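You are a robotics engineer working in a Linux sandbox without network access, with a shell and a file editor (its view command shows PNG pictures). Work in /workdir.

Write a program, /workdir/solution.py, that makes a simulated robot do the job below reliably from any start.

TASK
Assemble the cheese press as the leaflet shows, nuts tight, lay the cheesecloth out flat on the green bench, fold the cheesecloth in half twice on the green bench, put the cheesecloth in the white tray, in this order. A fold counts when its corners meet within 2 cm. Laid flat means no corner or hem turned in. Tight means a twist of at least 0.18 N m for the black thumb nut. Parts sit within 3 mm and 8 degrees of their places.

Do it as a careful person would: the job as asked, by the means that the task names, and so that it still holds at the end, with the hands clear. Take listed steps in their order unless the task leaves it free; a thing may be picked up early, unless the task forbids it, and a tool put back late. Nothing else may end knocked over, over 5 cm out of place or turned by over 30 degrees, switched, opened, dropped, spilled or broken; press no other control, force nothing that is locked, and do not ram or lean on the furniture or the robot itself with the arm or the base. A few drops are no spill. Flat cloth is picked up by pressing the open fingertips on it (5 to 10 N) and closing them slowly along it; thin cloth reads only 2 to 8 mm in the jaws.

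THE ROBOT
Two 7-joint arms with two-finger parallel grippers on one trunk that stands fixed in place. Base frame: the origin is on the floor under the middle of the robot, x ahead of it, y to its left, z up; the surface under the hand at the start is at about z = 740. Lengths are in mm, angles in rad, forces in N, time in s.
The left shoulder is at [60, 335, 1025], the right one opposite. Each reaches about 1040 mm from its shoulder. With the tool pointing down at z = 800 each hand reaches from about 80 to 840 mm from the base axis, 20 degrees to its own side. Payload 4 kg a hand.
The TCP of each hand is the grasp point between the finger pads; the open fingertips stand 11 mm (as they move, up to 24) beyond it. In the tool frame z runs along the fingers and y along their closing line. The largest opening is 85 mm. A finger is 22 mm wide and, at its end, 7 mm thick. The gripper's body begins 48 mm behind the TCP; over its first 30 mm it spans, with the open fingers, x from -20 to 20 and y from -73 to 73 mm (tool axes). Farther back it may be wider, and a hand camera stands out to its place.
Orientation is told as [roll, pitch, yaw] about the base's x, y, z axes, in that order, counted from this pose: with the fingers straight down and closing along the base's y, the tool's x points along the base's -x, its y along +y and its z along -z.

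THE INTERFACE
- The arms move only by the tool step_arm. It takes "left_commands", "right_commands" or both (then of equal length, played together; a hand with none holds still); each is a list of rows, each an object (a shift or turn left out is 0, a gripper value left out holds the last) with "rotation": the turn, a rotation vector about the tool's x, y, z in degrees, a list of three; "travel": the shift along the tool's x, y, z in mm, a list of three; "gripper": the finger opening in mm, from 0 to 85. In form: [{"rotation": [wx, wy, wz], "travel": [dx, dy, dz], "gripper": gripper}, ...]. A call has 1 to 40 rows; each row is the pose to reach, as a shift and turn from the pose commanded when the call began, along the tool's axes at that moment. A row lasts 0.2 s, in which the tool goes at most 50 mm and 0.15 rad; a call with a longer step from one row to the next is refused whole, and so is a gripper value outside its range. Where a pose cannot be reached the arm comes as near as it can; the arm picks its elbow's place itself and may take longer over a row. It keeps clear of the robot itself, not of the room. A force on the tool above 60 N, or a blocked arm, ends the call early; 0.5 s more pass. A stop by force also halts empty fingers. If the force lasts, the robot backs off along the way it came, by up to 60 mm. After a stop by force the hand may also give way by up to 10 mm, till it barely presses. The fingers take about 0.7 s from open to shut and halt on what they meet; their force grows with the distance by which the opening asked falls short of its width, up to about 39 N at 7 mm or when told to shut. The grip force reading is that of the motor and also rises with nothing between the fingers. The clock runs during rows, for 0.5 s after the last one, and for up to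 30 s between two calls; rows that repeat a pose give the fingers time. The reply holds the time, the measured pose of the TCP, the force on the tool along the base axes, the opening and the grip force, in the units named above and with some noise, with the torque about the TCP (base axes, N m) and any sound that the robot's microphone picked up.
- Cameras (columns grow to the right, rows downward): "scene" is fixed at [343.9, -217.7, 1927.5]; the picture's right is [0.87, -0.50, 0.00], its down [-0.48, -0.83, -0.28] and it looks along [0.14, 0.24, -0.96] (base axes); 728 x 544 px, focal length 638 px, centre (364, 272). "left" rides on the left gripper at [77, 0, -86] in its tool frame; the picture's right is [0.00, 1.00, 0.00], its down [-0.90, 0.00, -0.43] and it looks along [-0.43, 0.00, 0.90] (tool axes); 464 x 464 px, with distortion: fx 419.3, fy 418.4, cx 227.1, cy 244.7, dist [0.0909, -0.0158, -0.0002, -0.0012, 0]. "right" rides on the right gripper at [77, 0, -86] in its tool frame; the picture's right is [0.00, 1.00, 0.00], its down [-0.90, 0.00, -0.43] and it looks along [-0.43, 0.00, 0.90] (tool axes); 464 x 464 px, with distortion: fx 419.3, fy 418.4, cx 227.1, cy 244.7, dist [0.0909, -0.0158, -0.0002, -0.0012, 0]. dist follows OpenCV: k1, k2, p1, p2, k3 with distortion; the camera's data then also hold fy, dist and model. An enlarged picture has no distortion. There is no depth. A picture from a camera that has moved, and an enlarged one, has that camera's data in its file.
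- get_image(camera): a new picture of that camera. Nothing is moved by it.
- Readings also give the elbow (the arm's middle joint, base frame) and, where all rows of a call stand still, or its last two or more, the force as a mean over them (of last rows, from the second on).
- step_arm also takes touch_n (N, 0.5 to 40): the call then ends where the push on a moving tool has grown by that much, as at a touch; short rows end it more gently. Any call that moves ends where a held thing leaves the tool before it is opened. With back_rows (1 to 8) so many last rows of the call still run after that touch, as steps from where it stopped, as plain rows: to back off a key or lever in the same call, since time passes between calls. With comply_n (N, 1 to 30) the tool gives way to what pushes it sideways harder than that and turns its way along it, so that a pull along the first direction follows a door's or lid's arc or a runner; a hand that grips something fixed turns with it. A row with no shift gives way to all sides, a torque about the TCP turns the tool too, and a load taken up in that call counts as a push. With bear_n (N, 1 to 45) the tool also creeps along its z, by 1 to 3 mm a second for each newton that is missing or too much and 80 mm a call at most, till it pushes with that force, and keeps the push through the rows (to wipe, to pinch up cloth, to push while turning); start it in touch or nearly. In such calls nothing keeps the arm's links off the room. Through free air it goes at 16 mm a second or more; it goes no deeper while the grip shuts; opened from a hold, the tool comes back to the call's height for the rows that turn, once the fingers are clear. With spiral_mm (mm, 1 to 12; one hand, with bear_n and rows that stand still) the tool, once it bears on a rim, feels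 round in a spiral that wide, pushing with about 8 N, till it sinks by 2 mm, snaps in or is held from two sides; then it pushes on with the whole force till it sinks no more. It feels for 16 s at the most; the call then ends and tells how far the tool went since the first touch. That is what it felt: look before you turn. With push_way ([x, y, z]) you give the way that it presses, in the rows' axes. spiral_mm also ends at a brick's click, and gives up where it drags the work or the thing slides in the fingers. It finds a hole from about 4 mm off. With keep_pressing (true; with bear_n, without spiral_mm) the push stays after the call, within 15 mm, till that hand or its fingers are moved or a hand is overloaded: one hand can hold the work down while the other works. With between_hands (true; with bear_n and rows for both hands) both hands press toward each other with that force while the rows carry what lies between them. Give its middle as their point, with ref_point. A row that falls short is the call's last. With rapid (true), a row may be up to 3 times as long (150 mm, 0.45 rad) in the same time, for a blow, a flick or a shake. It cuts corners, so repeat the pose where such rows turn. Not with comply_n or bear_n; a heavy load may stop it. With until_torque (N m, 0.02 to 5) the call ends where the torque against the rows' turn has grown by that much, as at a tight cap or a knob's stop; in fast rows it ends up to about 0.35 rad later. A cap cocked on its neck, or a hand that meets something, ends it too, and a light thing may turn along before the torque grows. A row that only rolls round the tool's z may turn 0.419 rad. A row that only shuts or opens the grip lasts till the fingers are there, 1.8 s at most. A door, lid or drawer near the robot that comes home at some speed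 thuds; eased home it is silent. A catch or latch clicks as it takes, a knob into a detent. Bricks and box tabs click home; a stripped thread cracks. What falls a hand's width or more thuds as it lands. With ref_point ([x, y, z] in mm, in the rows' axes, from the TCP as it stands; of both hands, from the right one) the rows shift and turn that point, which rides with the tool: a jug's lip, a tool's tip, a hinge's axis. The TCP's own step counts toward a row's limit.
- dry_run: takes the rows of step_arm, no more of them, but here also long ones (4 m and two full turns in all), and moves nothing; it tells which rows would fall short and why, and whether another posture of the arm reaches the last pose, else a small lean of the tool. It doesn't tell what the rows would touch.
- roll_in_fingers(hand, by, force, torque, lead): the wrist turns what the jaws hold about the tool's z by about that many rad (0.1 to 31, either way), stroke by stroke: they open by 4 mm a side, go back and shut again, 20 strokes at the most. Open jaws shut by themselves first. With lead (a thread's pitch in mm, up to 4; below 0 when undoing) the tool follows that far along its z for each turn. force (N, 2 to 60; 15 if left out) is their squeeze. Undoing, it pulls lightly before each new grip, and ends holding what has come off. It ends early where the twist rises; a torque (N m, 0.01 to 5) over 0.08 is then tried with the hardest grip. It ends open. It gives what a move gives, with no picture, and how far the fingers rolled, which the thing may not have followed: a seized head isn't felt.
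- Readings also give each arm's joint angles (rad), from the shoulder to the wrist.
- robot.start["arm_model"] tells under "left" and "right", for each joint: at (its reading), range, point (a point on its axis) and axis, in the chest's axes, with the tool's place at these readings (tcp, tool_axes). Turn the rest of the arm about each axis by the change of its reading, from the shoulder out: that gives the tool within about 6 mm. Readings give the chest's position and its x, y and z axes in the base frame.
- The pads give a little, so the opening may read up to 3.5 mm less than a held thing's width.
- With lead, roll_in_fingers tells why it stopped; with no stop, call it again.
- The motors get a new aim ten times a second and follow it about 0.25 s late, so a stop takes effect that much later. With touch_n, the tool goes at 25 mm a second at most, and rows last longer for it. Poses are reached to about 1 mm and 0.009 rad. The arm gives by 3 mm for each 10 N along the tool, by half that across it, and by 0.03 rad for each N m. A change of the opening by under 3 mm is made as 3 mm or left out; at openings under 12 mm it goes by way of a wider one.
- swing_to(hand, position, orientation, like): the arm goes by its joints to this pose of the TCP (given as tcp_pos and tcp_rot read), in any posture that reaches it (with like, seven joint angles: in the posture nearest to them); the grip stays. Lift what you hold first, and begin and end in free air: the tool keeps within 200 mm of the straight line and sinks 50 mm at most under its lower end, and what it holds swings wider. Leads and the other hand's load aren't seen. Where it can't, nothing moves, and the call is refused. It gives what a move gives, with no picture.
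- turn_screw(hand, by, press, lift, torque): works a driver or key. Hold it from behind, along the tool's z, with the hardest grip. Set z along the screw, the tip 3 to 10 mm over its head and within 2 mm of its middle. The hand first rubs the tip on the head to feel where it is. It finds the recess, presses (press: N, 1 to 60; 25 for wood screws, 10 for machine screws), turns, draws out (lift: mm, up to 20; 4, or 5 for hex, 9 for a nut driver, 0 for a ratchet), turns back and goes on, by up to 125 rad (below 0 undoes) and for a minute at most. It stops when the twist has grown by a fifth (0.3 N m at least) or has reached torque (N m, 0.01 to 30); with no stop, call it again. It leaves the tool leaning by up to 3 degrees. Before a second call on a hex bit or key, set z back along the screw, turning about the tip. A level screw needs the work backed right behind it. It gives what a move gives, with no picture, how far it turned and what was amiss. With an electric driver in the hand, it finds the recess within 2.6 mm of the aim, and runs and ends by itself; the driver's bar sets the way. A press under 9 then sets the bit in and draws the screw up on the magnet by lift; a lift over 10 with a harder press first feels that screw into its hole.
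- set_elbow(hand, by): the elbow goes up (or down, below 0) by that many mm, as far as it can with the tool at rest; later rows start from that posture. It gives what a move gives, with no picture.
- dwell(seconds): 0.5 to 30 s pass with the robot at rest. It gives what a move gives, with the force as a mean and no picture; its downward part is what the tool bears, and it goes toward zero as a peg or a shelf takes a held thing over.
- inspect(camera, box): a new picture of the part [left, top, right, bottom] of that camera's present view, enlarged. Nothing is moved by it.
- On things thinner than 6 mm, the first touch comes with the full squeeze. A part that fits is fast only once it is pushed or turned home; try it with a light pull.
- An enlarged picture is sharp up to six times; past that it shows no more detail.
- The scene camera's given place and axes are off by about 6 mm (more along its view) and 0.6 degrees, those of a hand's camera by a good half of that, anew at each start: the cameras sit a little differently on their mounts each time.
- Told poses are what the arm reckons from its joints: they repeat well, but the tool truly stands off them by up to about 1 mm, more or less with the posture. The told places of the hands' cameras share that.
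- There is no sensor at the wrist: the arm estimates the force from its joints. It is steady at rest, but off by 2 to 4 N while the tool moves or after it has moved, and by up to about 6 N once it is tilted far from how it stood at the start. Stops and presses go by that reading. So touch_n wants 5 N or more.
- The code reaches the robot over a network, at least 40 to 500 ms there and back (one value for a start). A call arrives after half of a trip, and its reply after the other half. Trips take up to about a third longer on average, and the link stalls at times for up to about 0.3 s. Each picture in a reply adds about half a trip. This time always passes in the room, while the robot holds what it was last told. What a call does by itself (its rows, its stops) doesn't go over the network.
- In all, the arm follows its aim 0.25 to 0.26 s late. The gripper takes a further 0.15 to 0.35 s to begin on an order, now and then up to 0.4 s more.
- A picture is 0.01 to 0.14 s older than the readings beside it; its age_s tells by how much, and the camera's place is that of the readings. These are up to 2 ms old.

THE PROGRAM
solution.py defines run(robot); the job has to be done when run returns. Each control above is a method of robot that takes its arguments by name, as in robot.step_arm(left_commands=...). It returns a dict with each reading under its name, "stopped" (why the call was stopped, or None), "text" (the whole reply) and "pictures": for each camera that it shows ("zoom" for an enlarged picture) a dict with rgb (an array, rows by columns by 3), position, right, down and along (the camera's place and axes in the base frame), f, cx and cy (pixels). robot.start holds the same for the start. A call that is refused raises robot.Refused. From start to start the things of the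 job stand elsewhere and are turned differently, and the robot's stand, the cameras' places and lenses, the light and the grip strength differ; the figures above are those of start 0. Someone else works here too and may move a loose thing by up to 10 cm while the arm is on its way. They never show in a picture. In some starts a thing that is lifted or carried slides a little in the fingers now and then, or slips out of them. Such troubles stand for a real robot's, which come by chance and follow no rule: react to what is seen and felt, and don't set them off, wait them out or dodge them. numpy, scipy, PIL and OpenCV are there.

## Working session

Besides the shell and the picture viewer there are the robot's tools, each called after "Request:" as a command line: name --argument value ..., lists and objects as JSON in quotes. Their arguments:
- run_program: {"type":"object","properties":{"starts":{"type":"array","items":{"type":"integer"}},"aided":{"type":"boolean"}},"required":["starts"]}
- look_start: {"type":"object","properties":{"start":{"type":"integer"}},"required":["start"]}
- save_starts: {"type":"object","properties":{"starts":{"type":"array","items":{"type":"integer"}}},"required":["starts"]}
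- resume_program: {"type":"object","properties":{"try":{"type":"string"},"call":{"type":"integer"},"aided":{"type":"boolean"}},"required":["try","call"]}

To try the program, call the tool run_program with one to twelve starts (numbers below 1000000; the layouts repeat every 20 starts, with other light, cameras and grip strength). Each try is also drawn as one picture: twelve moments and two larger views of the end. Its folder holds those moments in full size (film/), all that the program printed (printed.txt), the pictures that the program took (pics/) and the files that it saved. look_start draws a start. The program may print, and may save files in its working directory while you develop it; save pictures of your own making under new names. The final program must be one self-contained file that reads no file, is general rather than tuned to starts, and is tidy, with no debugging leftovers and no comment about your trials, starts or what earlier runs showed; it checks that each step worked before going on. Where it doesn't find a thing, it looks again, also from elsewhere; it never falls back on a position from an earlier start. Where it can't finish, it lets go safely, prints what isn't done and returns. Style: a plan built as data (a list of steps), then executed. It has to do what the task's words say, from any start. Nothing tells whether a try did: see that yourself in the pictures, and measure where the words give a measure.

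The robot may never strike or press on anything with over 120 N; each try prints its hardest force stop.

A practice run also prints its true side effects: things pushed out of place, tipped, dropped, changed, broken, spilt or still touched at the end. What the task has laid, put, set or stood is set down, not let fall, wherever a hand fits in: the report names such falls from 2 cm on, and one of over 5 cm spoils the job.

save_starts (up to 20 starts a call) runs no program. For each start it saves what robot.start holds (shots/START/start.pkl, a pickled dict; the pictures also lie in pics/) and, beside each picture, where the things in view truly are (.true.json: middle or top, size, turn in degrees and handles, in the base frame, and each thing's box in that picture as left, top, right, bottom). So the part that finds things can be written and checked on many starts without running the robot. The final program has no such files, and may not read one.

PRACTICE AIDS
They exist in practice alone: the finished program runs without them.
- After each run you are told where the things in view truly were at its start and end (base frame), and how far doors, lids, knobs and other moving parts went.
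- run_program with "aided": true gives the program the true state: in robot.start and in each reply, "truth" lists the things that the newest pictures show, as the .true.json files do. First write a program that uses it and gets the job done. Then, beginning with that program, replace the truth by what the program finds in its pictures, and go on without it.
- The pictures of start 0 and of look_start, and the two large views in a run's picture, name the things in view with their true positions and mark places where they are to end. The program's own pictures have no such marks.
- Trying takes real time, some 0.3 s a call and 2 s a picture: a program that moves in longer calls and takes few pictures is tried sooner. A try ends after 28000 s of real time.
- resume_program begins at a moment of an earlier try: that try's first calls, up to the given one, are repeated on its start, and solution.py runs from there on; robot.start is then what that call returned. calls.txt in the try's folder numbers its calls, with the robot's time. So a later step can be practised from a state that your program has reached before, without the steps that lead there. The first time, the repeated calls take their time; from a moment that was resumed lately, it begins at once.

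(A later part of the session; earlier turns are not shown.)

View /workdir/v/left.png

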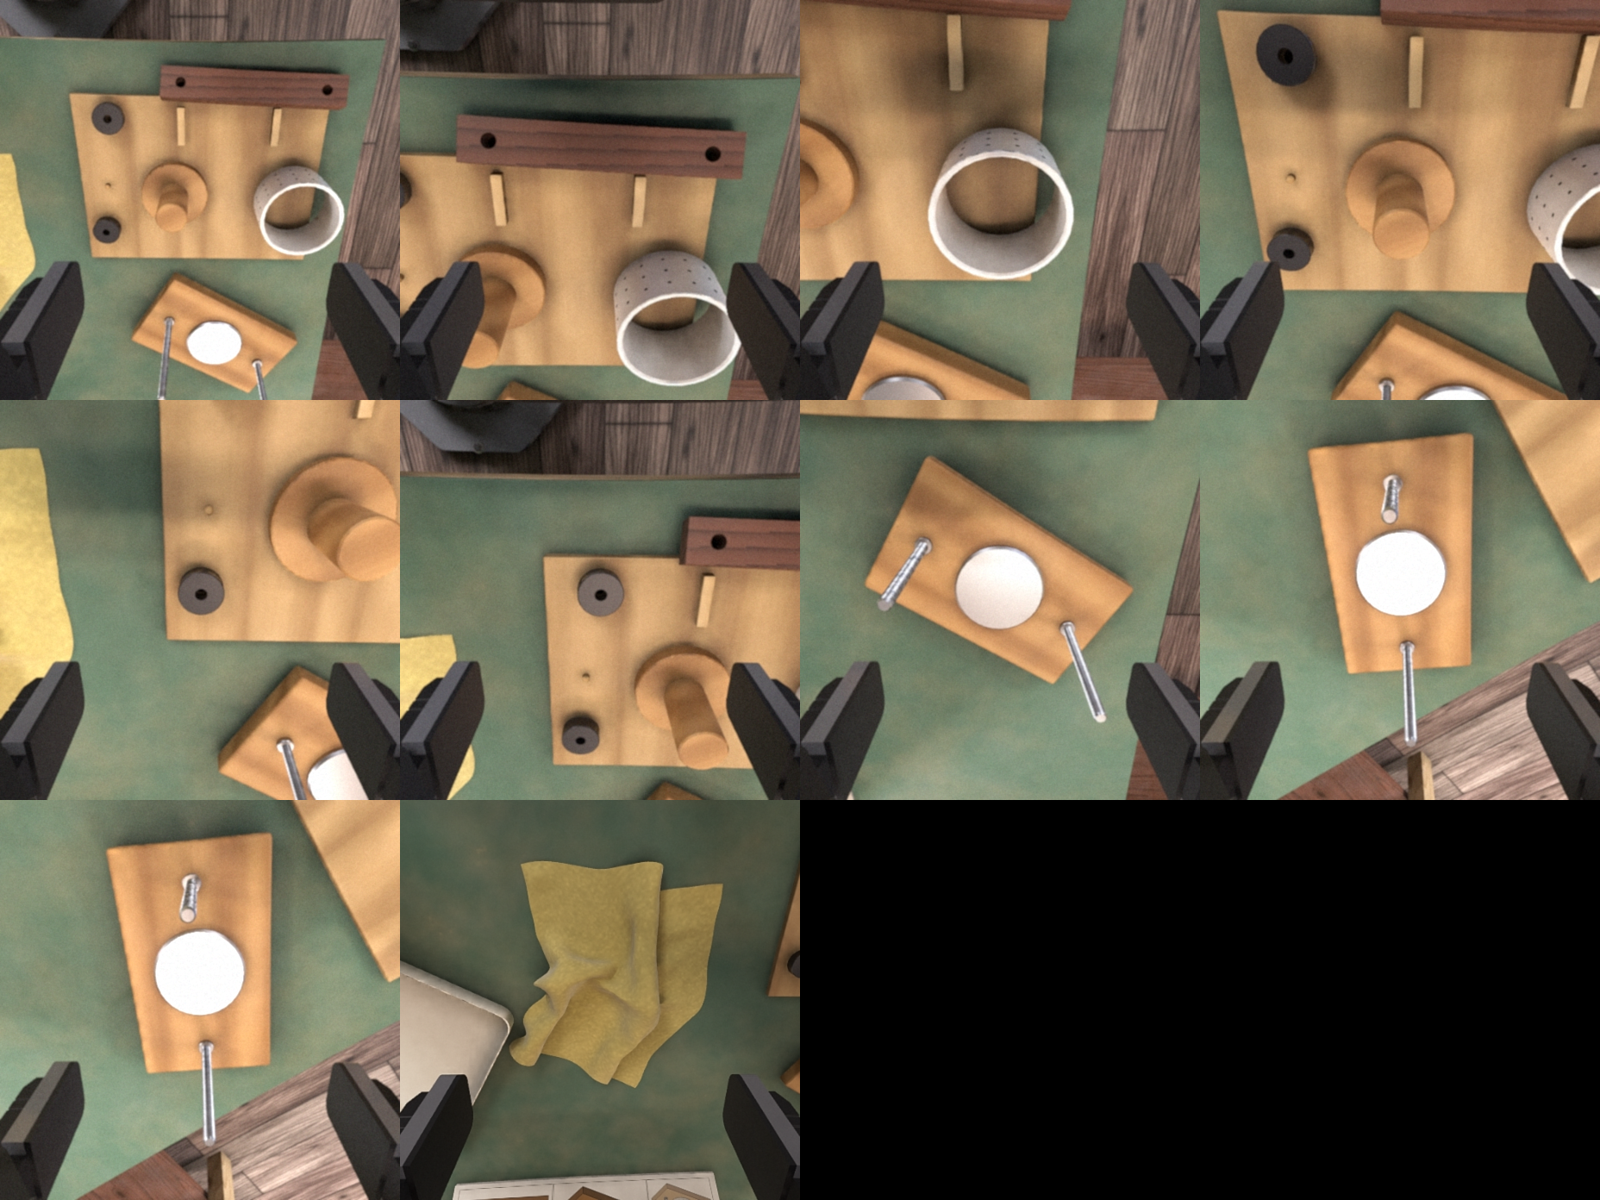

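```bash
cd /workdir; cat > dev/10_core.py <<'EOF'
"""Assemble the cheese press, then spread, fold and put away the cheesecloth.

Lengths are in mm and angles in rad, in the robot's base frame unless a name says otherwise.
"""
import math
from dataclasses import dataclass, field

import cv2
import numpy as np
from scipy import ndimage
from scipy.optimize import least_squares
from scipy.spatial.transform import Rotation

PI = math.pi
HANDS = ("left", "right")
SIDE = {"left": 1.0, "right": -1.0}
UP = np.array([0.0, 0.0, 1.0])
FINGERS_DOWN = np.diag([-1.0, 1.0, -1.0])
BENCH = 740.0
TRAVEL_Z = 985.0


class Trouble(Exception):
    """A step did not work out; it may be tried again."""


# ---------------------------------------------------------------- geometry

def vec(*values):
    return np.array(values, float)


def norm(v):
    return float(np.linalg.norm(v))


def unit(v):
    return np.asarray(v, float) / max(norm(v), 1e-9)


def at_height(point, z):
    return vec(point[0], point[1], z)


def heading(v):
    return math.atan2(v[1], v[0])


def along(angle):
    return vec(math.cos(angle), math.sin(angle), 0.0)


def wrap(angle, period=2 * PI):
    return (angle + period / 2) % period - period / 2


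def turned(rotvec):
    return Rotation.from_rotvec(rotvec).as_matrix()


def about_z(angle):
    return turned(UP * angle)


def rotvec_of(matrix):
    return Rotation.from_matrix(matrix).as_rotvec()


def swing(a, b):
    """The smallest rotation, as a vector, that takes direction a to direction b."""
    axis = np.cross(a, b)
    return unit(axis) * math.atan2(norm(axis), float(np.dot(a, b)))


@dataclass
class Frame:
    """A rigid placement: origin p, and the axes as the columns of R."""
    p: np.ndarray
    R: np.ndarray = field(default_factory=lambda: np.eye(3))

    def __matmul__(self, other):
        return Frame(self.p + self.R @ other.p, self.R @ other.R)

    def inverse(self):
        return Frame(-self.R.T @ self.p, self.R.T)

    def place(self, points):
        return np.asarray(points, float) @ self.R.T + self.p

    def local(self, points):
        return (np.asarray(points, float) - self.p) @ self.R

    def nudged(self, step):
        return Frame(self.p + step[:3], turned(step[3:6]) @ self.R)

    @property
    def yaw(self):
        return heading(self.R[:, 0])

    @property
    def tilt(self):
        return math.acos(min(1.0, abs(self.R[2, 2])))


@dataclass
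class Pose:
    """A tool pose. Its yaw is not wrapped: 0 and 2 pi are the two ends of the wrist's travel."""
    p: np.ndarray
    yaw: float = PI
    lean: np.ndarray = field(default_factory=lambda: np.zeros(3))

    @staticmethod
    def of(frame, near_yaw):
        lean = swing(-UP, frame.R[:, 2])
        yaw = heading((turned(-lean) @ frame.R @ FINGERS_DOWN)[:, 0])
        return Pose(frame.p.copy(), near_yaw + wrap(yaw - near_yaw), lean)

    @property
    def frame(self):
        return Frame(self.p, turned(self.lean) @ about_z(self.yaw) @ FINGERS_DOWN)

    def shifted(self, shift):
        return Pose(self.p + shift, self.yaw, self.lean)

    def at(self, z):
        return Pose(at_height(self.p, z), self.yaw, self.lean)

    def toward(self, other, share):
        return Pose(self.p + (other.p - self.p) * share, self.yaw + (other.yaw - self.yaw) * share,
                    self.lean + (other.lean - self.lean) * share)


def shoulder(hand):
    return vec(60.0, 335.0 * SIDE[hand], 1025.0)


def easy_yaw(hand, point):
    """The yaw at which the wrist is in the middle of its travel over this point."""
    return PI + heading(point - shoulder(hand))


def nearest_yaw(yaw, wanted, period=2 * PI):
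    return wanted + wrap(yaw - wanted, period)


# ---------------------------------------------------------------- the arms

class Arms:
    """Moves the two arms in base-frame poses and keeps their latest readings."""

    def __init__(self, robot):
        self.robot = robot
        self.reading = robot.start
        self.aim = {}
        for hand in HANDS:
            roll = self.joints(hand)[6]
            self.aim[hand] = Pose.of(self.tool(hand), easy_yaw(hand, self.tool(hand).p) - SIDE[hand] * roll)

    def call(self, name, **arguments):
        try:
            reply = getattr(self.robot, name)(**arguments)
        except self.robot.Refused as refusal:
            raise Trouble(f"{name} was refused: {refusal}") from refusal
        if "left_tcp_pos" in reply:
            self.reading = reply
        return reply

    def tool(self, hand):
        turn = Rotation.from_euler("xyz", self.reading[hand + "_tcp_rot"]).as_matrix()
        return Frame(vec(*self.reading[hand + "_tcp_pos"]), turn @ FINGERS_DOWN)

    def joints(self, hand):
        return vec(*self.reading[hand + "_joint angles"])

    def gap(self, hand):
        return float(self.reading[hand + "_finger_gap"])

    def force(self, hand):
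        return vec(*self.reading.get(hand + "_mean force", self.reading[hand + "_ft_force"]))

    def resync(self, hand):
        self.aim[hand] = Pose.of(self.tool(hand), self.aim[hand].yaw)

    def rows(self, hand, poses, grips=None):
        start = self.aim[hand].frame.inverse()
        rows = []
        for i, pose in enumerate(poses):
            step = start @ pose.frame
            rows.append({"travel": step.p.tolist(), "rotation": np.degrees(rotvec_of(step.R)).tolist()})
            if grips is not None and grips[i] is not None:
                rows[-1]["gripper"] = float(grips[i])
        return rows

    def play(self, paths, grips=None, **options):
        """Runs one pose a row for each hand in paths. Returns why it was stopped, or None."""
        for first in range(0, len(next(iter(paths.values()))), 40):
            part = slice(first, first + 40)
            commands = {hand + "_commands": self.rows(hand, path[part], grips and grips[part])
                        for hand, path in paths.items()}
            stopped = self.call("step_arm", **commands, **options)["stopped"]
            for hand, path in paths.items():
                self.aim[hand] = path[part][-1]
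                if stopped or "bear_n" in options:
                    self.resync(hand)
            if stopped:
                return stopped
        return None

    def trace(self, routes, speed):
        """Cuts routes (equally many way poses for each hand) into rows."""
        paths = {hand: [] for hand in routes}
        here = {hand: self.aim[hand] for hand in routes}
        for goals in zip(*routes.values()):
            count = 1
            for hand, goal in zip(routes, goals):
                turn = abs(goal.yaw - here[hand].yaw) + norm(goal.lean - here[hand].lean)
                count = max(count, math.ceil(norm(goal.p - here[hand].p) / (0.2 * speed)), math.ceil(turn / 0.14))
            for hand, goal in zip(routes, goals):
                paths[hand] += [here[hand].toward(goal, (i + 1) / count) for i in range(count)]
                here[hand] = goal
        return paths

    def move_both(self, routes, speed=230.0, grip=None, rest=0, **options):
        paths = self.trace(routes, speed)
        paths = {hand: path + path[-1:] * rest for hand, path in paths.items()}
        count = len(next(iter(paths.values())))
        return self.play(paths, None if grip is None else [grip] * count, **options)

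    def move(self, hand, *route, **options):
        return self.move_both({hand: route}, **options)
EOF
cat > dev/build.sh <<'EOF'
#!/bin/bash
# usage: build.sh [dev mains...]  -> solution.py
cd /workdir
cat dev/[1-9][0-9]_*.py "$@" > solution.py && python3 -m py_compile solution.py
EOF
chmod +x dev/build.sh
cat > dev/main_data.py <<'EOF'
import pickle
def proj(c,P):
    d=np.asarray(P,float)-c['position']; z=d@c['along']
    return np.stack([c['cx']+c['f']*(d@c['right'])/z,c['cy']+c['f']*(d@c['down'])/z],-1)
def run(robot):
    g=Arms(robot); D={}; log=[]
    g.move_both({'left':[Pose(vec(270,560,1100),PI+.7)],'right':[Pose(vec(270,-560,1100),PI-.7)]})
    log.append(('park',g.joints('left'),g.joints('right')))
    r=g.call('get_image',camera='scene'); sc=r['pictures']['scene']; D['scene']=sc
    def things(T):
        if isinstance(T,dict): T=T.get('scene',T)
        if isinstance(T,dict): T=T['things']
        return T
    T=things(r['truth']); T=T+[t for t in things(robot.start['truth']) if t['name'] not in [u['name'] for u in T]]
    D['truth']=T
    th=lambda n:[t for t in T if t['name']==n]
    def zoom(name,c,half):
        P=np.array([[c[0]+a*half,c[1]+b*half,760] for a in(-1,1) for b in(-1,1)]); u=proj(sc,P)
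        box=np.clip([*u.min(0),*u.max(0)],0,[728,544,728,544])
        D[name]=g.call('inspect',camera='scene',box=[int(x) for x in box])['pictures']['zoom']
    bo=(th('press parts board') or th('wooden follower'))[0]['centre']; b=th('cheese press base')[0]['centre']
    zoom('zboard',bo,170)
    zoom('zbase',b,110)
    zoom('zcloth',th('cheesecloth')[0]['centre'],190)
    def look(name,h,target,yaw,height,back=0):
        p=at_height(target,height)-along(yaw)*back
        g.move(h,Pose(p,yaw),rest=2)
        r=g.call('get_image',camera=h); pic=r['pictures'][h]; t=g.tool(h); pic['tool']=(t.p,t.R); pic['q']=g.joints(h); pic['truth']=r['truth']; D[name]=pic
        if norm(t.p-p)>2: print('short',name,p,t.p)
    for i,y in enumerate((PI*1.5,PI,PI*.5)):
        look(f'base{i}','left',b,y,960,30)
    look('board','left',bo,PI,1030,70)
    for i,t in enumerate([th(n)[0] for n in('press bar','cheese hoop','wooden follower')]+th('black thumb nut')):
        look(f'part{i}','left',t['centre'],PI,900,20)
    g.move('left',Pose(vec(270,560,1100),PI+.7))
    look('cloth','right',th('cheesecloth')[0]['centre'],PI,1060,80)
    pickle.dump(D,open('data.pkl','wb'))
EOF
dev/build.sh dev/main_data.py
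```

```text
(no output)
```

Request:
run_program --starts '[20,21,22,23,24,25,26,27,28,29,32,35]' --aided true

```text
start 20: the program ran to its end; ended at 41 s after 26 calls; force stops 0; side effects: none; picture: runs/005_start20/film.png
truly, at the start (base frame, mm): cheese press base middle [691.0, 265.0, 810.0], turned 153.0 degrees; cheese hoop middle [528.0, 439.0, 774.0], turned -159.0 degrees; wooden follower middle [490.0, 300.0, 784.0], turned -90.0 degrees; press bar middle [380.0, 360.0, 766.0], turned -90.0 degrees; black thumb nut middle [342.0, 231.0, 753.0], turned 102.0 degrees; black thumb nut middle [532.0, 227.0, 757.0], turned 11.0 degrees; cheesecloth middle [504.0, -19.0, 748.0], its own corners [[641.0, -134.0, 741.0], [645.0, 66.0, 741.0], [355.0, 63.0, 741.0], [389.0, -156.0, 742.0]], 61% lying open; green bench top [713.0, -120.0, 740.0], turned -90.0 degrees; cloth tray top [678.0, -311.0, 744.0], turned -81.0 degrees; press parts board middle [450.0, 325.0, 748.0], turned -90.0 degrees; white tray middle [678.0, -311.0, 755.0], turned -81.0 degrees
truly, at the end (base frame, mm): cheese press base middle [691.0, 265.0, 810.0], turned 153.0 degrees; cheese hoop middle [528.0, 439.0, 774.0], turned -159.0 degrees; wooden follower middle [490.0, 300.0, 784.0], turned -90.0 degrees; press bar middle [380.0, 360.0, 766.0], turned -90.0 degrees; black thumb nut middle [342.0, 231.0, 753.0], turned 102.0 degrees; black thumb nut middle [532.0, 227.0, 757.0], turned 11.0 degrees; cheesecloth middle [504.0, -19.0, 748.0], its own corners [[641.0, -134.0, 741.0], [645.0, 66.0, 741.0], [355.0, 63.0, 741.0], [389.0, -156.0, 742.0]], 61% lying open; green bench top [713.0, -120.0, 740.0], turned -90.0 degrees; cloth tray top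 [678.0, -311.0, 744.0], turned -81.0 degrees; white tray middle [678.0, -311.0, 755.0], turned -81.0 degrees; cheese press leaflet middle [961.0, -110.0, 873.0], turned -95.0 degrees

start 21: the program ran to its end; ended at 41 s after 26 calls; force stops 0; side effects: none; picture: runs/005_start21/film.png
truly, at the start (base frame, mm): cheese press base middle [638.0, 226.0, 810.0], turned -113.0 degrees; cheese hoop middle [452.0, 393.0, 775.0], turned -155.0 degrees; wooden follower middle [431.0, 252.0, 784.0], turned -91.0 degrees; press bar middle [323.0, 341.0, 765.0], turned -119.0 degrees; black thumb nut middle [369.0, 179.0, 757.0], turned 23.0 degrees; black thumb nut middle [480.0, 176.0, 757.0], turned -160.0 degrees; cheesecloth middle [454.0, -79.0, 750.0], its own corners [[569.0, -177.0, 741.0], [595.0, -12.0, 741.0], [317.0, 18.0, 741.0], [318.0, -195.0, 741.0]], 56% lying open; green bench top [663.0, -170.0, 740.0], turned -90.0 degrees; cloth tray top [523.0, -358.0, 744.0], turned -74.0 degrees; press parts board middle [392.0, 278.0, 748.0], turned -91.0 degrees; white tray middle [523.0, -358.0, 755.0], turned -74.0 degrees
truly, at the end (base frame, mm): cheese press base middle [638.0, 226.0, 810.0], turned -113.0 degrees; cheese hoop middle [452.0, 393.0, 775.0], turned -155.0 degrees; wooden follower middle [431.0, 252.0, 784.0], turned -91.0 degrees; press bar middle [323.0, 341.0, 765.0], turned -119.0 degrees; black thumb nut middle [369.0, 179.0, 757.0], turned 23.0 degrees; black thumb nut middle [480.0, 176.0, 757.0], turned -160.0 degrees; cheesecloth middle [454.0, -79.0, 750.0], its own corners [[569.0, -177.0, 741.0], [595.0, -12.0, 741.0], [317.0, 18.0, 741.0], [318.0, -195.0, 741.0]], 56% lying open; green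 bench top [663.0, -170.0, 740.0], turned -90.0 degrees; cloth tray top [523.0, -358.0, 744.0], turned -74.0 degrees; white tray middle [523.0, -358.0, 755.0], turned -74.0 degrees

start 22: the program ran to its end; ended at 45 s after 26 calls; force stops 0; side effects: none; picture: runs/005_start22/film.png
truly, at the start (base frame, mm): cheese press base middle [597.0, 275.0, 810.0], turned -96.0 degrees; cheese hoop middle [385.0, 418.0, 775.0], turned 34.0 degrees; wooden follower middle [393.0, 289.0, 784.0], turned -93.0 degrees; press bar middle [286.0, 355.0, 766.0], turned -93.0 degrees; black thumb nut middle [317.0, 185.0, 757.0], turned 146.0 degrees; black thumb nut middle [443.0, 214.0, 757.0], turned 1.0 degrees; cheesecloth middle [451.0, 38.0, 749.0], its own corners [[574.0, -84.0, 741.0], [598.0, 100.0, 741.0], [307.0, 129.0, 741.0], [328.0, -90.0, 741.0]], 57% lying open; green bench top [613.0, -120.0, 740.0], turned -90.0 degrees; cloth tray top [566.0, -282.0, 744.0], turned -106.0 degrees; press parts board middle [354.0, 316.0, 748.0], turned -93.0 degrees; white tray middle [566.0, -282.0, 755.0], turned -106.0 degrees
truly, at the end (base frame, mm): cheese press base middle [597.0, 275.0, 810.0], turned -96.0 degrees; cheese hoop middle [385.0, 418.0, 775.0], turned 34.0 degrees; wooden follower middle [393.0, 289.0, 784.0], turned -93.0 degrees; press bar middle [286.0, 355.0, 766.0], turned -93.0 degrees; black thumb nut middle [317.0, 185.0, 757.0], turned 146.0 degrees; black thumb nut middle [443.0, 214.0, 757.0], turned 1.0 degrees; cheesecloth middle [451.0, 38.0, 749.0], its own corners [[574.0, -84.0, 741.0], [598.0, 100.0, 741.0], [307.0, 129.0, 741.0], [328.0, -90.0, 741.0]], 57% lying open; green bench top [613.0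, -120.0, 740.0], turned -90.0 degrees; cloth tray top [566.0, -282.0, 744.0], turned -106.0 degrees; cheese press leaflet middle [893.0, 107.0, 873.0], turned -83.0 degrees; press parts board middle [354.0, 316.0, 748.0], turned -93.0 degrees; white tray middle [566.0, -282.0, 755.0], turned -106.0 degrees

start 23: the program ran to its end; ended at 43 s after 26 calls; force stops 0; side effects: none; picture: runs/005_start23/film.png
truly, at the start (base frame, mm): cheese press base middle [660.0, 356.0, 810.0], turned 41.0 degrees; cheese hoop middle [461.0, 489.0, 774.0], turned -166.0 degrees; wooden follower middle [446.0, 358.0, 784.0], turned -77.0 degrees; press bar middle [324.0, 395.0, 766.0], turned -87.0 degrees; black thumb nut middle [386.0, 221.0, 753.0], turned 114.0 degrees; black thumb nut middle [453.0, 243.0, 757.0], turned -112.0 degrees; cheesecloth middle [492.0, 28.0, 748.0], its own corners [[625.0, -88.0, 741.0], [639.0, 96.0, 741.0], [346.0, 119.0, 741.0], [368.0, -100.0, 741.0]], 59% lying open; green bench top [663.0, -70.0, 740.0], turned -90.0 degrees; cloth tray top [585.0, -265.0, 744.0], turned -82.0 degrees; press parts board middle [396.0, 364.0, 748.0], turned -87.0 degrees; white tray middle [585.0, -265.0, 755.0], turned -82.0 degrees
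truly, at the end (base frame, mm): cheese press base middle [660.0, 356.0, 810.0], turned 41.0 degrees; cheese hoop middle [461.0, 489.0, 774.0], turned -166.0 degrees; wooden follower middle [446.0, 358.0, 784.0], turned -77.0 degrees; press bar middle [324.0, 395.0, 766.0], turned -87.0 degrees; black thumb nut middle [386.0, 221.0, 753.0], turned 114.0 degrees; black thumb nut middle [453.0, 243.0, 757.0], turned -112.0 degrees; cheesecloth middle [492.0, 28.0, 748.0], its own corners [[625.0, -88.0, 741.0], [639.0, 96.0, 741.0], [346.0, 119.0, 741.0], [368.0, -100.0, 741.0]], 59% lying open; green bench top [663.0, -70.0, 740.0], turned -90.0 degrees; cloth tray top [585.0, -265.0, 744.0], turned -82.0 degrees; press parts board middle [396.0, 364.0, 748.0], turned -87.0 degrees; white tray middle [585.0, -265.0, 755.0], turned -82.0 degrees

start 24: the program ran to its end; ended at 45 s after 26 calls; force stops 0; side effects: none; picture: runs/005_start24/film.png
truly, at the start (base frame, mm): cheese press base middle [595.0, 347.0, 810.0], turned 71.0 degrees; cheese hoop middle [392.0, 456.0, 775.0], turned -137.0 degrees; wooden follower middle [355.0, 326.0, 784.0], turned 59.0 degrees; press bar middle [272.0, 364.0, 766.0], turned -92.0 degrees; black thumb nut middle [427.0, 194.0, 757.0], turned -164.0 degrees; black thumb nut middle [244.0, 205.0, 757.0], turned 128.0 degrees; cheesecloth middle [427.0, -9.0, 749.0], its own corners [[565.0, -77.0, 741.0], [561.0, 83.0, 741.0], [267.0, 54.0, 741.0], [328.0, -158.0, 741.0]], 58% lying open; green bench top [613.0, -120.0, 740.0], turned -90.0 degrees; cloth tray top [564.0, -308.0, 744.0], turned -107.0 degrees; press parts board middle [341.0, 327.0, 748.0], turned -92.0 degrees; white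 tray middle [564.0, -308.0, 755.0], turned -107.0 degrees
truly, at the end (base frame, mm): cheese press base middle [595.0, 347.0, 810.0], turned 71.0 degrees; cheese hoop middle [392.0, 456.0, 775.0], turned -137.0 degrees; wooden follower middle [355.0, 326.0, 784.0], turned 59.0 degrees; press bar middle [272.0, 364.0, 766.0], turned -92.0 degrees; black thumb nut middle [427.0, 194.0, 757.0], turned -164.0 degrees; black thumb nut middle [244.0, 205.0, 757.0], turned 128.0 degrees; cheesecloth middle [427.0, -9.0, 749.0], its own corners [[565.0, -77.0, 741.0], [561.0, 83.0, 741.0], [267.0, 54.0, 741.0], [328.0, -158.0, 741.0]], 58% lying open; green bench top [613.0, -120.0, 740.0], turned -90.0 degrees; cheese press leaflet middle [868.0, -55.0, 873.0], turned -90.0 degrees; press parts board middle [341.0, 327.0, 748.0], turned -92.0 degrees; white tray middle [564.0, -308.0, 755.0], turned -107.0 degrees

start 25: the program ran to its end; ended at 35 s after 26 calls; force stops 0; side effects: none; picture: runs/005_start25/film.png
truly, at the start (base frame, mm): cheese press base middle [585.0, 391.0, 810.0], turned 58.0 degrees; cheese hoop middle [376.0, 476.0, 775.0], turned -125.0 degrees; wooden follower middle [365.0, 340.0, 784.0], turned -63.0 degrees; press bar middle [250.0, 421.0, 755.0], turned 87.0 degrees; black thumb nut middle [412.0, 258.0, 757.0], turned -5.0 degrees; black thumb nut middle [280.0, 274.0, 758.0], turned 130.0 degrees; cheesecloth middle [446.0, 37.0, 751.0], its own corners [[536.0, -100.0, 741.0], [606.0, 76.0, 741.0], [325.0, 157.0, 741.0], [305.0, -64.0, 741.0]], 57% lying open; green bench top [613.0, -70.0, 740.0], turned -90.0 degrees; cloth tray top [532.0, -245.0, 744.0], turned -118.0 degrees; white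 tray middle [532.0, -245.0, 755.0], turned -118.0 degrees; press parts board middle [359.0, 368.0, 748.0], turned -90.0 degrees; cheese press leaflet middle [880.0, 5.0, 873.0], turned -87.0 degrees
truly, at the end (base frame, mm): cheese press base middle [585.0, 391.0, 810.0], turned 58.0 degrees; cheese hoop middle [376.0, 476.0, 775.0], turned -125.0 degrees; wooden follower middle [365.0, 340.0, 784.0], turned -63.0 degrees; press bar middle [250.0, 421.0, 755.0], turned 87.0 degrees; black thumb nut middle [412.0, 258.0, 757.0], turned -5.0 degrees; black thumb nut middle [280.0, 274.0, 758.0], turned 130.0 degrees; cheesecloth middle [446.0, 37.0, 751.0], its own corners [[536.0, -100.0, 741.0], [606.0, 76.0, 741.0], [325.0, 157.0, 741.0], [305.0, -64.0, 741.0]], 57% lying open; green bench top [613.0, -70.0, 740.0], turned -90.0 degrees; cloth tray top [532.0, -245.0, 744.0], turned -118.0 degrees; press parts board middle [359.0, 368.0, 748.0], turned -90.0 degrees; cheese press leaflet middle [880.0, 5.0, 873.0], turned -87.0 degrees; white tray middle [532.0, -245.0, 755.0], turned -118.0 degrees

start 26: the program ran to its end; ended at 36 s after 26 calls; force stops 0; side effects: none; picture: runs/005_start26/film.png
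truly, at the start (base frame, mm): cheese press base middle [635.0, 329.0, 810.0], turned 163.0 degrees; cheese hoop middle [440.0, 410.0, 775.0], turned -90.0 degrees; wooden follower middle [440.0, 300.0, 784.0], turned -90.0 degrees; press bar middle [292.0, 408.0, 755.0], turned 90.0 degrees; black thumb nut middle [341.0, 179.0, 750.0], turned -99.0 degrees; black thumb nut middle [363.0, 243.0, 757.0], turned -157.0 degrees; cheesecloth middle [522.0, -5.0, 749.0], its own corners [[639.0, -109.0, 741.0], [669.0, 60.0, 741.0], [385.0, 95.0, 741.0], [389.0, -127.0, 741.0]], 57% lying open; green bench top [663.0, -120.0, 740.0], turned -90.0 degrees; cloth tray top [576.0, -262.0, 744.0], turned -93.0 degrees; white tray middle [576.0, -262.0, 755.0], turned -93.0 degrees; press parts board middle [400.0, 325.0, 748.0], turned -90.0 degrees
truly, at the end (base frame, mm): cheese press base middle [635.0, 329.0, 810.0], turned 163.0 degrees; cheese hoop middle [440.0, 410.0, 775.0], turned -90.0 degrees; wooden follower middle [440.0, 300.0, 784.0], turned -90.0 degrees; press bar middle [292.0, 408.0, 755.0], turned 90.0 degrees; black thumb nut middle [341.0, 179.0, 750.0], turned -99.0 degrees; black thumb nut middle [363.0, 243.0, 757.0], turned -157.0 degrees; cheesecloth middle [522.0, -5.0, 749.0], its own corners [[639.0, -109.0, 741.0], [669.0, 60.0, 741.0], [385.0, 95.0, 741.0], [389.0, -127.0, 741.0]], 57% lying open; green bench top [663.0, -120.0, 740.0], turned -90.0 degrees; cloth tray top [576.0, -262.0, 744.0], turned -93.0 degrees; white tray middle [576.0, -262.0, 755.0], turned -93.0 degrees; cheese press leaflet middle [945.0, 47.0, 873.0], turned -86.0 degrees; press parts board middle [400.0, 325.0, 748.0], turned -90.0 degrees

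start 27: the program ran to its end; ended at 37 s after 26 calls; force stops 0; side effects: none; picture: runs/005_start27/film.png
truly, at the start (base frame, mm): cheese press base middle [595.0, 396.0, 810.0], turned -108.0 degrees; cheese hoop middle [421.0, 423.0, 775.0], turned -99.0 degrees; wooden follower middle [403.0, 315.0, 784.0], turned -99.0 degrees; press bar middle [304.0, 392.0, 766.0], turned -99.0 degrees; black thumb nut middle [275.0, 232.0, 757.0], turned -114.0 degrees; black thumb nut middle [350.0, 242.0, 757.0], turned -99.0 degrees; cheesecloth middle [403.0, 36.0, 749.0], its own corners [[534.0, -72.0, 741.0], [548.0, 107.0, 741.0], [256.0, 120.0, 741.0], [285.0, -97.0, 741.0]], 57% lying open; green bench top [613.0, -70.0, 740.0], turned -90.0 degrees; cloth tray top [479.0, -266.0, 744.0], turned -94.0 degrees; press parts board middle [368.0, 346.0, 748.0], turned -99.0 degrees; white tray middle [479.0, -266.0, 755.0], turned -94.0 degrees
truly, at the end (base frame, mm): cheese press base middle [595.0, 396.0, 810.0], turned -108.0 degrees; cheese hoop middle [421.0, 423.0, 775.0], turned -99.0 degrees; wooden follower middle [403.0, 315.0, 784.0], turned -99.0 degrees; press bar middle [304.0, 392.0, 766.0], turned -99.0 degrees; black thumb nut middle [275.0, 232.0, 757.0], turned -114.0 degrees; black thumb nut middle [350.0, 242.0, 757.0], turned -99.0 degrees; cheesecloth middle [403.0, 36.0, 749.0], its own corners [[534.0, -72.0, 741.0], [548.0, 107.0, 741.0], [256.0, 120.0, 741.0], [285.0, -97.0, 741.0]], 57% lying open; green bench top [613.0, -70.0, 740.0], turned -90.0 degrees; cloth tray top [479.0, -266.0, 744.0], turned -94.0 degrees; press parts board middle [368.0, 346.0, 748.0], turned -99.0 degrees; white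 tray middle [479.0, -266.0, 755.0], turned -94.0 degrees; cheese press leaflet middle [868.0, 34.0, 873.0], turned -91.0 degrees

start 28: the program ran to its end; ended at 43 s after 26 calls; force stops 0; side effects: none; picture: runs/005_start28/film.png
truly, at the start (base frame, mm): cheese press base middle [740.0, 286.0, 810.0], turned -23.0 degrees; cheese hoop middle [543.0, 405.0, 775.0], turned 86.0 degrees; wooden follower middle [540.0, 263.0, 784.0], turned -92.0 degrees; press bar middle [467.0, 310.0, 762.0], turned -91.0 degrees; black thumb nut middle [409.0, 295.0, 757.0], turned -133.0 degrees; black thumb nut middle [411.0, 220.0, 757.0], turned -156.0 degrees; cheesecloth middle [646.0, -13.0, 748.0], its own corners [[751.0, -153.0, 741.0], [801.0, 35.0, 741.0], [515.0, 97.0, 741.0], [509.0, -127.0, 741.0]], 58% lying open; green bench top [763.0, -170.0, 740.0], turned -90.0 degrees; cloth tray top [673.0, -319.0, 744.0], turned -78.0 degrees; press parts board middle [501.0, 289.0, 748.0], turned -92.0 degrees; white tray middle [673.0, -319.0, 755.0], turned -78.0 degrees
truly, at the end (base frame, mm): cheese press base middle [740.0, 286.0, 810.0], turned -23.0 degrees; cheese hoop middle [543.0, 405.0, 775.0], turned 86.0 degrees; wooden follower middle [540.0, 263.0, 784.0], turned -92.0 degrees; press bar middle [467.0, 310.0, 762.0], turned -91.0 degrees; black thumb nut middle [409.0, 295.0, 757.0], turned -133.0 degrees; black thumb nut middle [411.0, 220.0, 757.0], turned -156.0 degrees; cheesecloth middle [646.0, -13.0, 748.0], its own corners [[751.0, -153.0, 741.0], [801.0, 35.0, 741.0], [515.0, 97.0, 741.0], [509.0, -127.0, 741.0]], 58% lying open; green bench top [763.0, -170.0, 740.0], turned -90.0 degrees; cloth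 tray top [673.0, -319.0, 744.0], turned -78.0 degrees; white tray middle [673.0, -319.0, 755.0], turned -78.0 degrees
short base1 [770. 286. 960.] [755.3 297.8 958.7]
short base2 [740. 256. 960.] [749.8 256.8 959.2]
short board [ 571.  289. 1030.] [ 594.8  179.5 1028.3]
short part0 [487. 310. 900.] [516.1 145.8 897.3]
short part1 [563. 405. 900.] [518.7 266.8 897.3]
short part2 [560. 263. 900.] [602.3 152.  898. ]
short part3 [429. 295. 900.] [479.4  98.4 897.2]
short part4 [431. 220. 900.] [526.7  40.1 896.8]
short cloth [ 726.  -13. 1060.] [ 659.9  -91.6 1065.5]

start 29: the program ran to its end; ended at 45 s after 26 calls; force stops 0; side effects: none; picture: runs/005_start29/film.png
truly, at the start (base frame, mm): cheese press base middle [694.0, 291.0, 810.0], turned -84.0 degrees; cheese hoop middle [481.0, 450.0, 775.0], turned -41.0 degrees; wooden follower middle [569.0, 319.0, 781.0], turned -85.0 degrees; press bar middle [380.0, 360.0, 766.0], turned -90.0 degrees; black thumb nut middle [396.0, 196.0, 757.0], turned -101.0 degrees; black thumb nut middle [497.0, 249.0, 757.0], turned -93.0 degrees; cheesecloth middle [608.0, -14.0, 750.0], its own corners [[738.0, -99.0, 741.0], [752.0, 70.0, 741.0], [458.0, 71.0, 741.0], [495.0, -148.0, 741.0]], 59% lying open; green bench top [713.0, -120.0, 740.0], turned -90.0 degrees; cloth tray top [625.0, -311.0, 744.0], turned -99.0 degrees; press parts board middle [450.0, 325.0, 748.0], turned -90.0 degrees; white tray middle [625.0, -311.0, 755.0], turned -99.0 degrees
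truly, at the end (base frame, mm): cheese press base middle [694.0, 291.0, 810.0], turned -84.0 degrees; cheese hoop middle [481.0, 450.0, 775.0], turned -41.0 degrees; wooden follower middle [569.0, 319.0, 781.0], turned -85.0 degrees; press bar middle [380.0, 360.0, 766.0], turned -90.0 degrees; black thumb nut middle [396.0, 196.0, 757.0], turned -101.0 degrees; black thumb nut middle [497.0, 249.0, 757.0], turned -93.0 degrees; cheesecloth middle [608.0, -14.0, 750.0], its own corners [[738.0, -99.0, 741.0], [752.0, 70.0, 741.0], [458.0, 71.0, 741.0], [495.0, -148.0, 741.0]], 59% lying open; green bench top [713.0, -120.0, 740.0], turned -90.0 degrees; cloth tray top [625.0, -311.0, 744.0], turned -99.0 degrees; white tray middle [625.0, -311.0, 755.0], turned -99.0 degrees; cheese press leaflet middle [988.0, -24.0, 873.0], turned -84.0 degrees
short cloth [ 688.  -14. 1060.] [ 649.4  -63.2 1062.9]

start 32: the program ran to its end; ended at 42 s after 26 calls; force stops 0; side effects: none; picture: runs/005_start32/film.png
truly, at the start (base frame, mm): cheese press base middle [630.0, 204.0, 810.0], turned -85.0 degrees; cheese hoop middle [436.0, 295.0, 775.0], turned -86.0 degrees; wooden follower middle [408.0, 177.0, 784.0], turned 0.0 degrees; press bar middle [303.0, 100.0, 756.0], turned 94.0 degrees; black thumb nut middle [488.0, 80.0, 757.0], turned 83.0 degrees; black thumb nut middle [500.0, 184.0, 757.0], turned -114.0 degrees; cheesecloth middle [525.0, -115.0, 750.0], its own corners [[632.0, -209.0, 741.0], [678.0, -65.0, 741.0], [391.0, -12.0, 741.0], [388.0, -231.0, 741.0]], 56% lying open; green bench top [663.0, -220.0, 740.0], turned -90.0 degrees; cloth tray top [598.0, -360.0, 744.0], turned -71.0 degrees; press parts board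 middle [402.0, 207.0, 748.0], turned -86.0 degrees; white tray middle [598.0, -360.0, 755.0], turned -71.0 degrees
truly, at the end (base frame, mm): cheese press base middle [630.0, 204.0, 810.0], turned -85.0 degrees; cheese hoop middle [436.0, 295.0, 775.0], turned -86.0 degrees; wooden follower middle [408.0, 177.0, 784.0], turned 0.0 degrees; press bar middle [303.0, 100.0, 756.0], turned 94.0 degrees; black thumb nut middle [488.0, 80.0, 757.0], turned 83.0 degrees; black thumb nut middle [500.0, 184.0, 757.0], turned -114.0 degrees; cheesecloth middle [525.0, -115.0, 750.0], its own corners [[632.0, -209.0, 741.0], [678.0, -65.0, 741.0], [391.0, -12.0, 741.0], [388.0, -231.0, 741.0]], 56% lying open; green bench top [663.0, -220.0, 740.0], turned -90.0 degrees; cloth tray top [598.0, -360.0, 744.0], turned -71.0 degrees; white tray middle [598.0, -360.0, 755.0], turned -71.0 degrees; cheese press leaflet middle [924.0, 33.0, 873.0], turned -99.0 degrees

start 35: the program ran to its end; ended at 39 s after 26 calls; force stops 0; side effects: none; picture: runs/005_start35/film.png
truly, at the start (base frame, mm): cheese press base middle [602.0, 333.0, 810.0], turned 13.0 degrees; cheese hoop middle [368.0, 473.0, 775.0], turned 126.0 degrees; wooden follower middle [390.0, 350.0, 784.0], turned -90.0 degrees; press bar middle [280.0, 410.0, 766.0], turned -90.0 degrees; black thumb nut middle [455.0, 239.0, 753.0], turned 79.0 degrees; black thumb nut middle [401.0, 242.0, 757.0], turned 103.0 degrees; cheesecloth middle [404.0, 48.0, 749.0], its own corners [[528.0, -50.0, 741.0], [552.0, 120.0, 741.0], [261.0, 140.0, 741.0], [279.0, -79.0, 741.0]], 58% lying open; green bench top [613.0, -70.0, 740.0], turned -90.0 degrees; cloth tray top [527.0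, -281.0, 744.0], turned -94.0 degrees; white tray middle [527.0, -281.0, 755.0], turned -94.0 degrees; press parts board middle [350.0, 375.0, 748.0], turned -90.0 degrees; cheese press leaflet middle [881.0, 36.0, 873.0], turned -95.0 degrees
truly, at the end (base frame, mm): cheese press base middle [602.0, 333.0, 810.0], turned 13.0 degrees; cheese hoop middle [368.0, 473.0, 775.0], turned 126.0 degrees; wooden follower middle [390.0, 350.0, 784.0], turned -90.0 degrees; press bar middle [280.0, 410.0, 766.0], turned -90.0 degrees; black thumb nut middle [455.0, 239.0, 753.0], turned 79.0 degrees; black thumb nut middle [401.0, 242.0, 757.0], turned 103.0 degrees; cheesecloth middle [404.0, 48.0, 749.0], its own corners [[528.0, -50.0, 741.0], [552.0, 120.0, 741.0], [261.0, 140.0, 741.0], [279.0, -79.0, 741.0]], 58% lying open; green bench top [613.0, -70.0, 740.0], turned -90.0 degrees; press parts board middle [350.0, 375.0, 748.0], turned -90.0 degrees
```

```bash
cd /workdir; cat runs/005*/printed.txt; for d in runs/005*; do stat -c '%y' $d/solution.py $d/film/ | cut -c12-19 | tr '\n' ' '; echo $d; done; df -h /workdir | tail -1
```

```text
short base1 [770. 286. 960.] [755.3 297.8 958.7]
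short base2 [740. 256. 960.] [749.8 256.8 959.2]
short board [ 571.  289. 1030.] [ 594.8  179.5 1028.3]
short part0 [487. 310. 900.] [516.1 145.8 897.3]
short part1 [563. 405. 900.] [518.7 266.8 897.3]
short part2 [560. 263. 900.] [602.3 152.  898. ]
short part3 [429. 295. 900.] [479.4  98.4 897.2]
short part4 [431. 220. 900.] [526.7  40.1 896.8]
short cloth [ 726.  -13. 1060.] [ 659.9  -91.6 1065.5]
short cloth [ 688.  -14. 1060.] [ 649.4  -63.2 1062.9]
16:29:51 16:30:53 runs/005_start20
16:29:45 16:30:47 runs/005_start21
16:30:41 16:31:57 runs/005_start22
16:30:37 16:31:45 runs/005_start23
16:29:46 16:30:50 runs/005_start24
16:29:51 16:30:49 runs/005_start25
16:29:45 16:30:44 runs/005_start26
16:30:37 16:31:40 runs/005_start27
16:30:42 16:31:57 runs/005_start28
16:29:47 16:30:55 runs/005_start29
16:30:35 16:31:46 runs/005_start32
16:30:36 16:31:41 runs/005_start35
/dev/vda        252G  1.8G   80G   3% /
```

```bash
cd /workdir; cat > dev/tools.py <<'EOF'
import pickle,glob,numpy as np,cv2,sys,os
from PIL import Image
def lib():
    src=''.join(open(f).read() for f in sorted(glob.glob('/workdir/dev/[1-9][0-9]_*.py')))
    import types
    m=types.ModuleType('sol'); sys.modules['sol']=m; open('/tmp/sol_lib.py','w').write(src); exec(compile(src,'/tmp/sol_lib.py','exec'),m.__dict__); return m
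def data(n,run='005'): return pickle.load(open(glob.glob(f'/workdir/runs/{run}_start{n}/data.pkl')[0],'rb'))
STARTS=[20,21,22,23,24,25,26,27,28,29,32,35]
def sheet(ims,cols,name,w=1600,labels=None):
    h0=max(i.shape[0] for i in ims); w0=max(i.shape[1] for i in ims)
    out=[]
    for k,i in enumerate(ims):
        if i.ndim==2: i=np.dstack([i]*3)
        o=np.zeros((h0,w0,3),np.uint8); o[:i.shape[0],:i.shape[1]]=i[...,:3]
        if labels: cv2.putText(o,str(labels[k]),(5,int(22*w0*cols/w)+2),0,.7*w0*cols/w,(255,0,255),2)
        out.append(o)
    while len(out)%cols: out.append(out[0]*0)
    im=np.vstack([np.hstack(out[k:k+cols]) for k in range(0,len(out),cols)])
    if im.shape[1]!=w: im=cv2.resize(im,(w,int(im.shape[0]*w/im.shape[1])),interpolation=cv2.INTER_AREA if im.shape[1]>w else cv2.INTER_CUBIC)
    Image.fromarray(im).save(f'/workdir/v/{name}.png')
def topview(c,x0,x1,y0,y1,z,res):
    X,Y=np.meshgrid(np.arange(x1,x0,-res),np.arange(y1,y0,-res),indexing='ij')
    d=np.stack([X,Y,X*0+z],-1)-c['position']; w=d@c['along']
    return cv2.remap(c['rgb'],(c['cx']+c['f']*(d@c['right'])/w).astype('f4'),(c['cy']+c['f']*(d@c['down'])/w).astype('f4'),cv2.INTER_LINEAR)
EOF
cd dev; python3 -c "
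from tools import *
ims=[];im2=[]
np.set_printoptions(precision=2,suppress=True,linewidth=200)
for n in STARTS:
    D=data(n); c=[t for t in D['truth'] if t['name']=='cheesecloth'][0]['centre']
    ims.append(topview(D['zcloth'],c[0]-200,c[0]+200,c[1]-200,c[1]+200,742,1))
    im2.append(topview(D['scene'],180,980,-600,600,742,2))
    if n in(20,25,28):
        for k,v in D.items():
            if isinstance(v,dict) and 'q' in v: print(n,k,v['tool'][0],v['q'])
sheet(ims,4,'a',labels=STARTS); sheet(im2,3,'b',1500,labels=STARTS)
"
```

```text
20 base0 [691.  294.5 959.6] [ 0.08  0.86  0.07  0.81 -0.05  1.48 -1.6 ]
20 base1 [720.9 264.6 960.6] [ 0.05  0.99 -0.18  0.54  0.15  1.62 -0.15]
20 base2 [690.8 235.2 960. ] [-0.01  0.92 -0.48  0.76  0.38  1.52  1.25]
20 board [ 520.2  325.2 1030.3] [-0.11  0.39 -0.18  1.43  0.07  1.33 -0.08]
20 part0 [400.1 360.3 900.1] [-0.22  0.29 -0.16  2.06  0.07  0.8   0.02]
20 part1 [548.4 439.  900. ] [-0.31  0.59 -0.15  1.53  0.1   1.02  0.13]
20 part2 [510.7 300.2 900.2] [-0.05  0.5  -0.16  1.71  0.1   0.94 -0.16]
20 part3 [362.  231.2 900.2] [ 0.14  0.24 -0.21  2.13  0.08  0.78 -0.4 ]
20 part4 [551.7 227.4 899.7] [ 0.11  0.6  -0.16  1.52  0.11  1.03 -0.3 ]
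20 cloth [ 583.4  -19.  1060. ] [ 0.46  0.81 -0.27  0.62  0.2   1.74 -0.61]
25 base0 [585.5 420.3 960. ] [ 0.33  0.73  0.96  1.33 -0.59  1.38 -0.94]
25 base1 [615.1 391.  960.4] [ 0.19  0.7   0.59  1.22 -0.37  1.33  0.37]
25 base2 [585.2 360.8 960.3] [ 0.06  0.58  0.2   1.35 -0.11  1.23  1.72]
25 board [ 429.6  368.  1030. ] [ 0.35  0.18  0.55  1.74 -0.1   1.25  0.23]
25 part0 [270.1 420.9 900.4] [ 0.19  0.04  0.63  2.39 -0.04  0.72  0.48]
25 part1 [396.6 476.1 900.1] [ 0.07  0.37  0.64  2.   -0.29  0.86  0.72]
25 part2 [384.9 339.7 899.9] [ 0.45  0.27  0.59  2.13 -0.21  0.8   0.27]
25 part3 [431.8 258.2 899.6] [ 0.61  0.38  0.56  1.97 -0.26  0.87  0.09]
25 part4 [300.1 274.2 899.7] [ 0.76  0.09  0.58  2.34 -0.07  0.73 -0.12]
25 cloth [ 525.1   36.8 1059.4] [ 0.5   0.77 -0.49  0.74  0.34  1.69 -0.83]
28 base0 [739.6 316.3 960.4] [ 0.02  1.07  0.01  0.37 -0.01  1.71 -1.59]
28 base1 [755.3 297.8 958.7] [ 0.06  1.21  0.63  0.03 -0.62  1.9  -0.69]
28 base2 [749.8 256.8 959.2] [ 0.14  1.16  0.54  0.16 -0.52  1.83  0.86]
28 board [ 594.8  179.5 1028.3] [ 0.68  0.7   0.88  1.09 -0.52  1.55 -0.59]
28 part0 [516.1 145.8 897.3] [ 0.91  0.69  0.88  1.6  -0.58  1.12 -0.54]
28 part1 [518.7 266.8 897.3] [ 0.7   0.63  0.89  1.71 -0.55  1.06 -0.28]
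28 part2 [602.3 152.  898. ] [ 0.73  0.84  0.84  1.28 -0.62  1.27 -0.55]
28 part3 [479.4  98.4 897.2] [ 1.05  0.67  0.89  1.65 -0.57  1.1  -0.65]
28 part4 [526.7  40.1 896.8] [ 1.    0.8   0.85  1.38 -0.61  1.23 -0.76]
28 cloth [ 659.9  -91.6 1065.5] [ 0.37  1.06 -0.34  0.05  0.33  2.04 -0.49]
```

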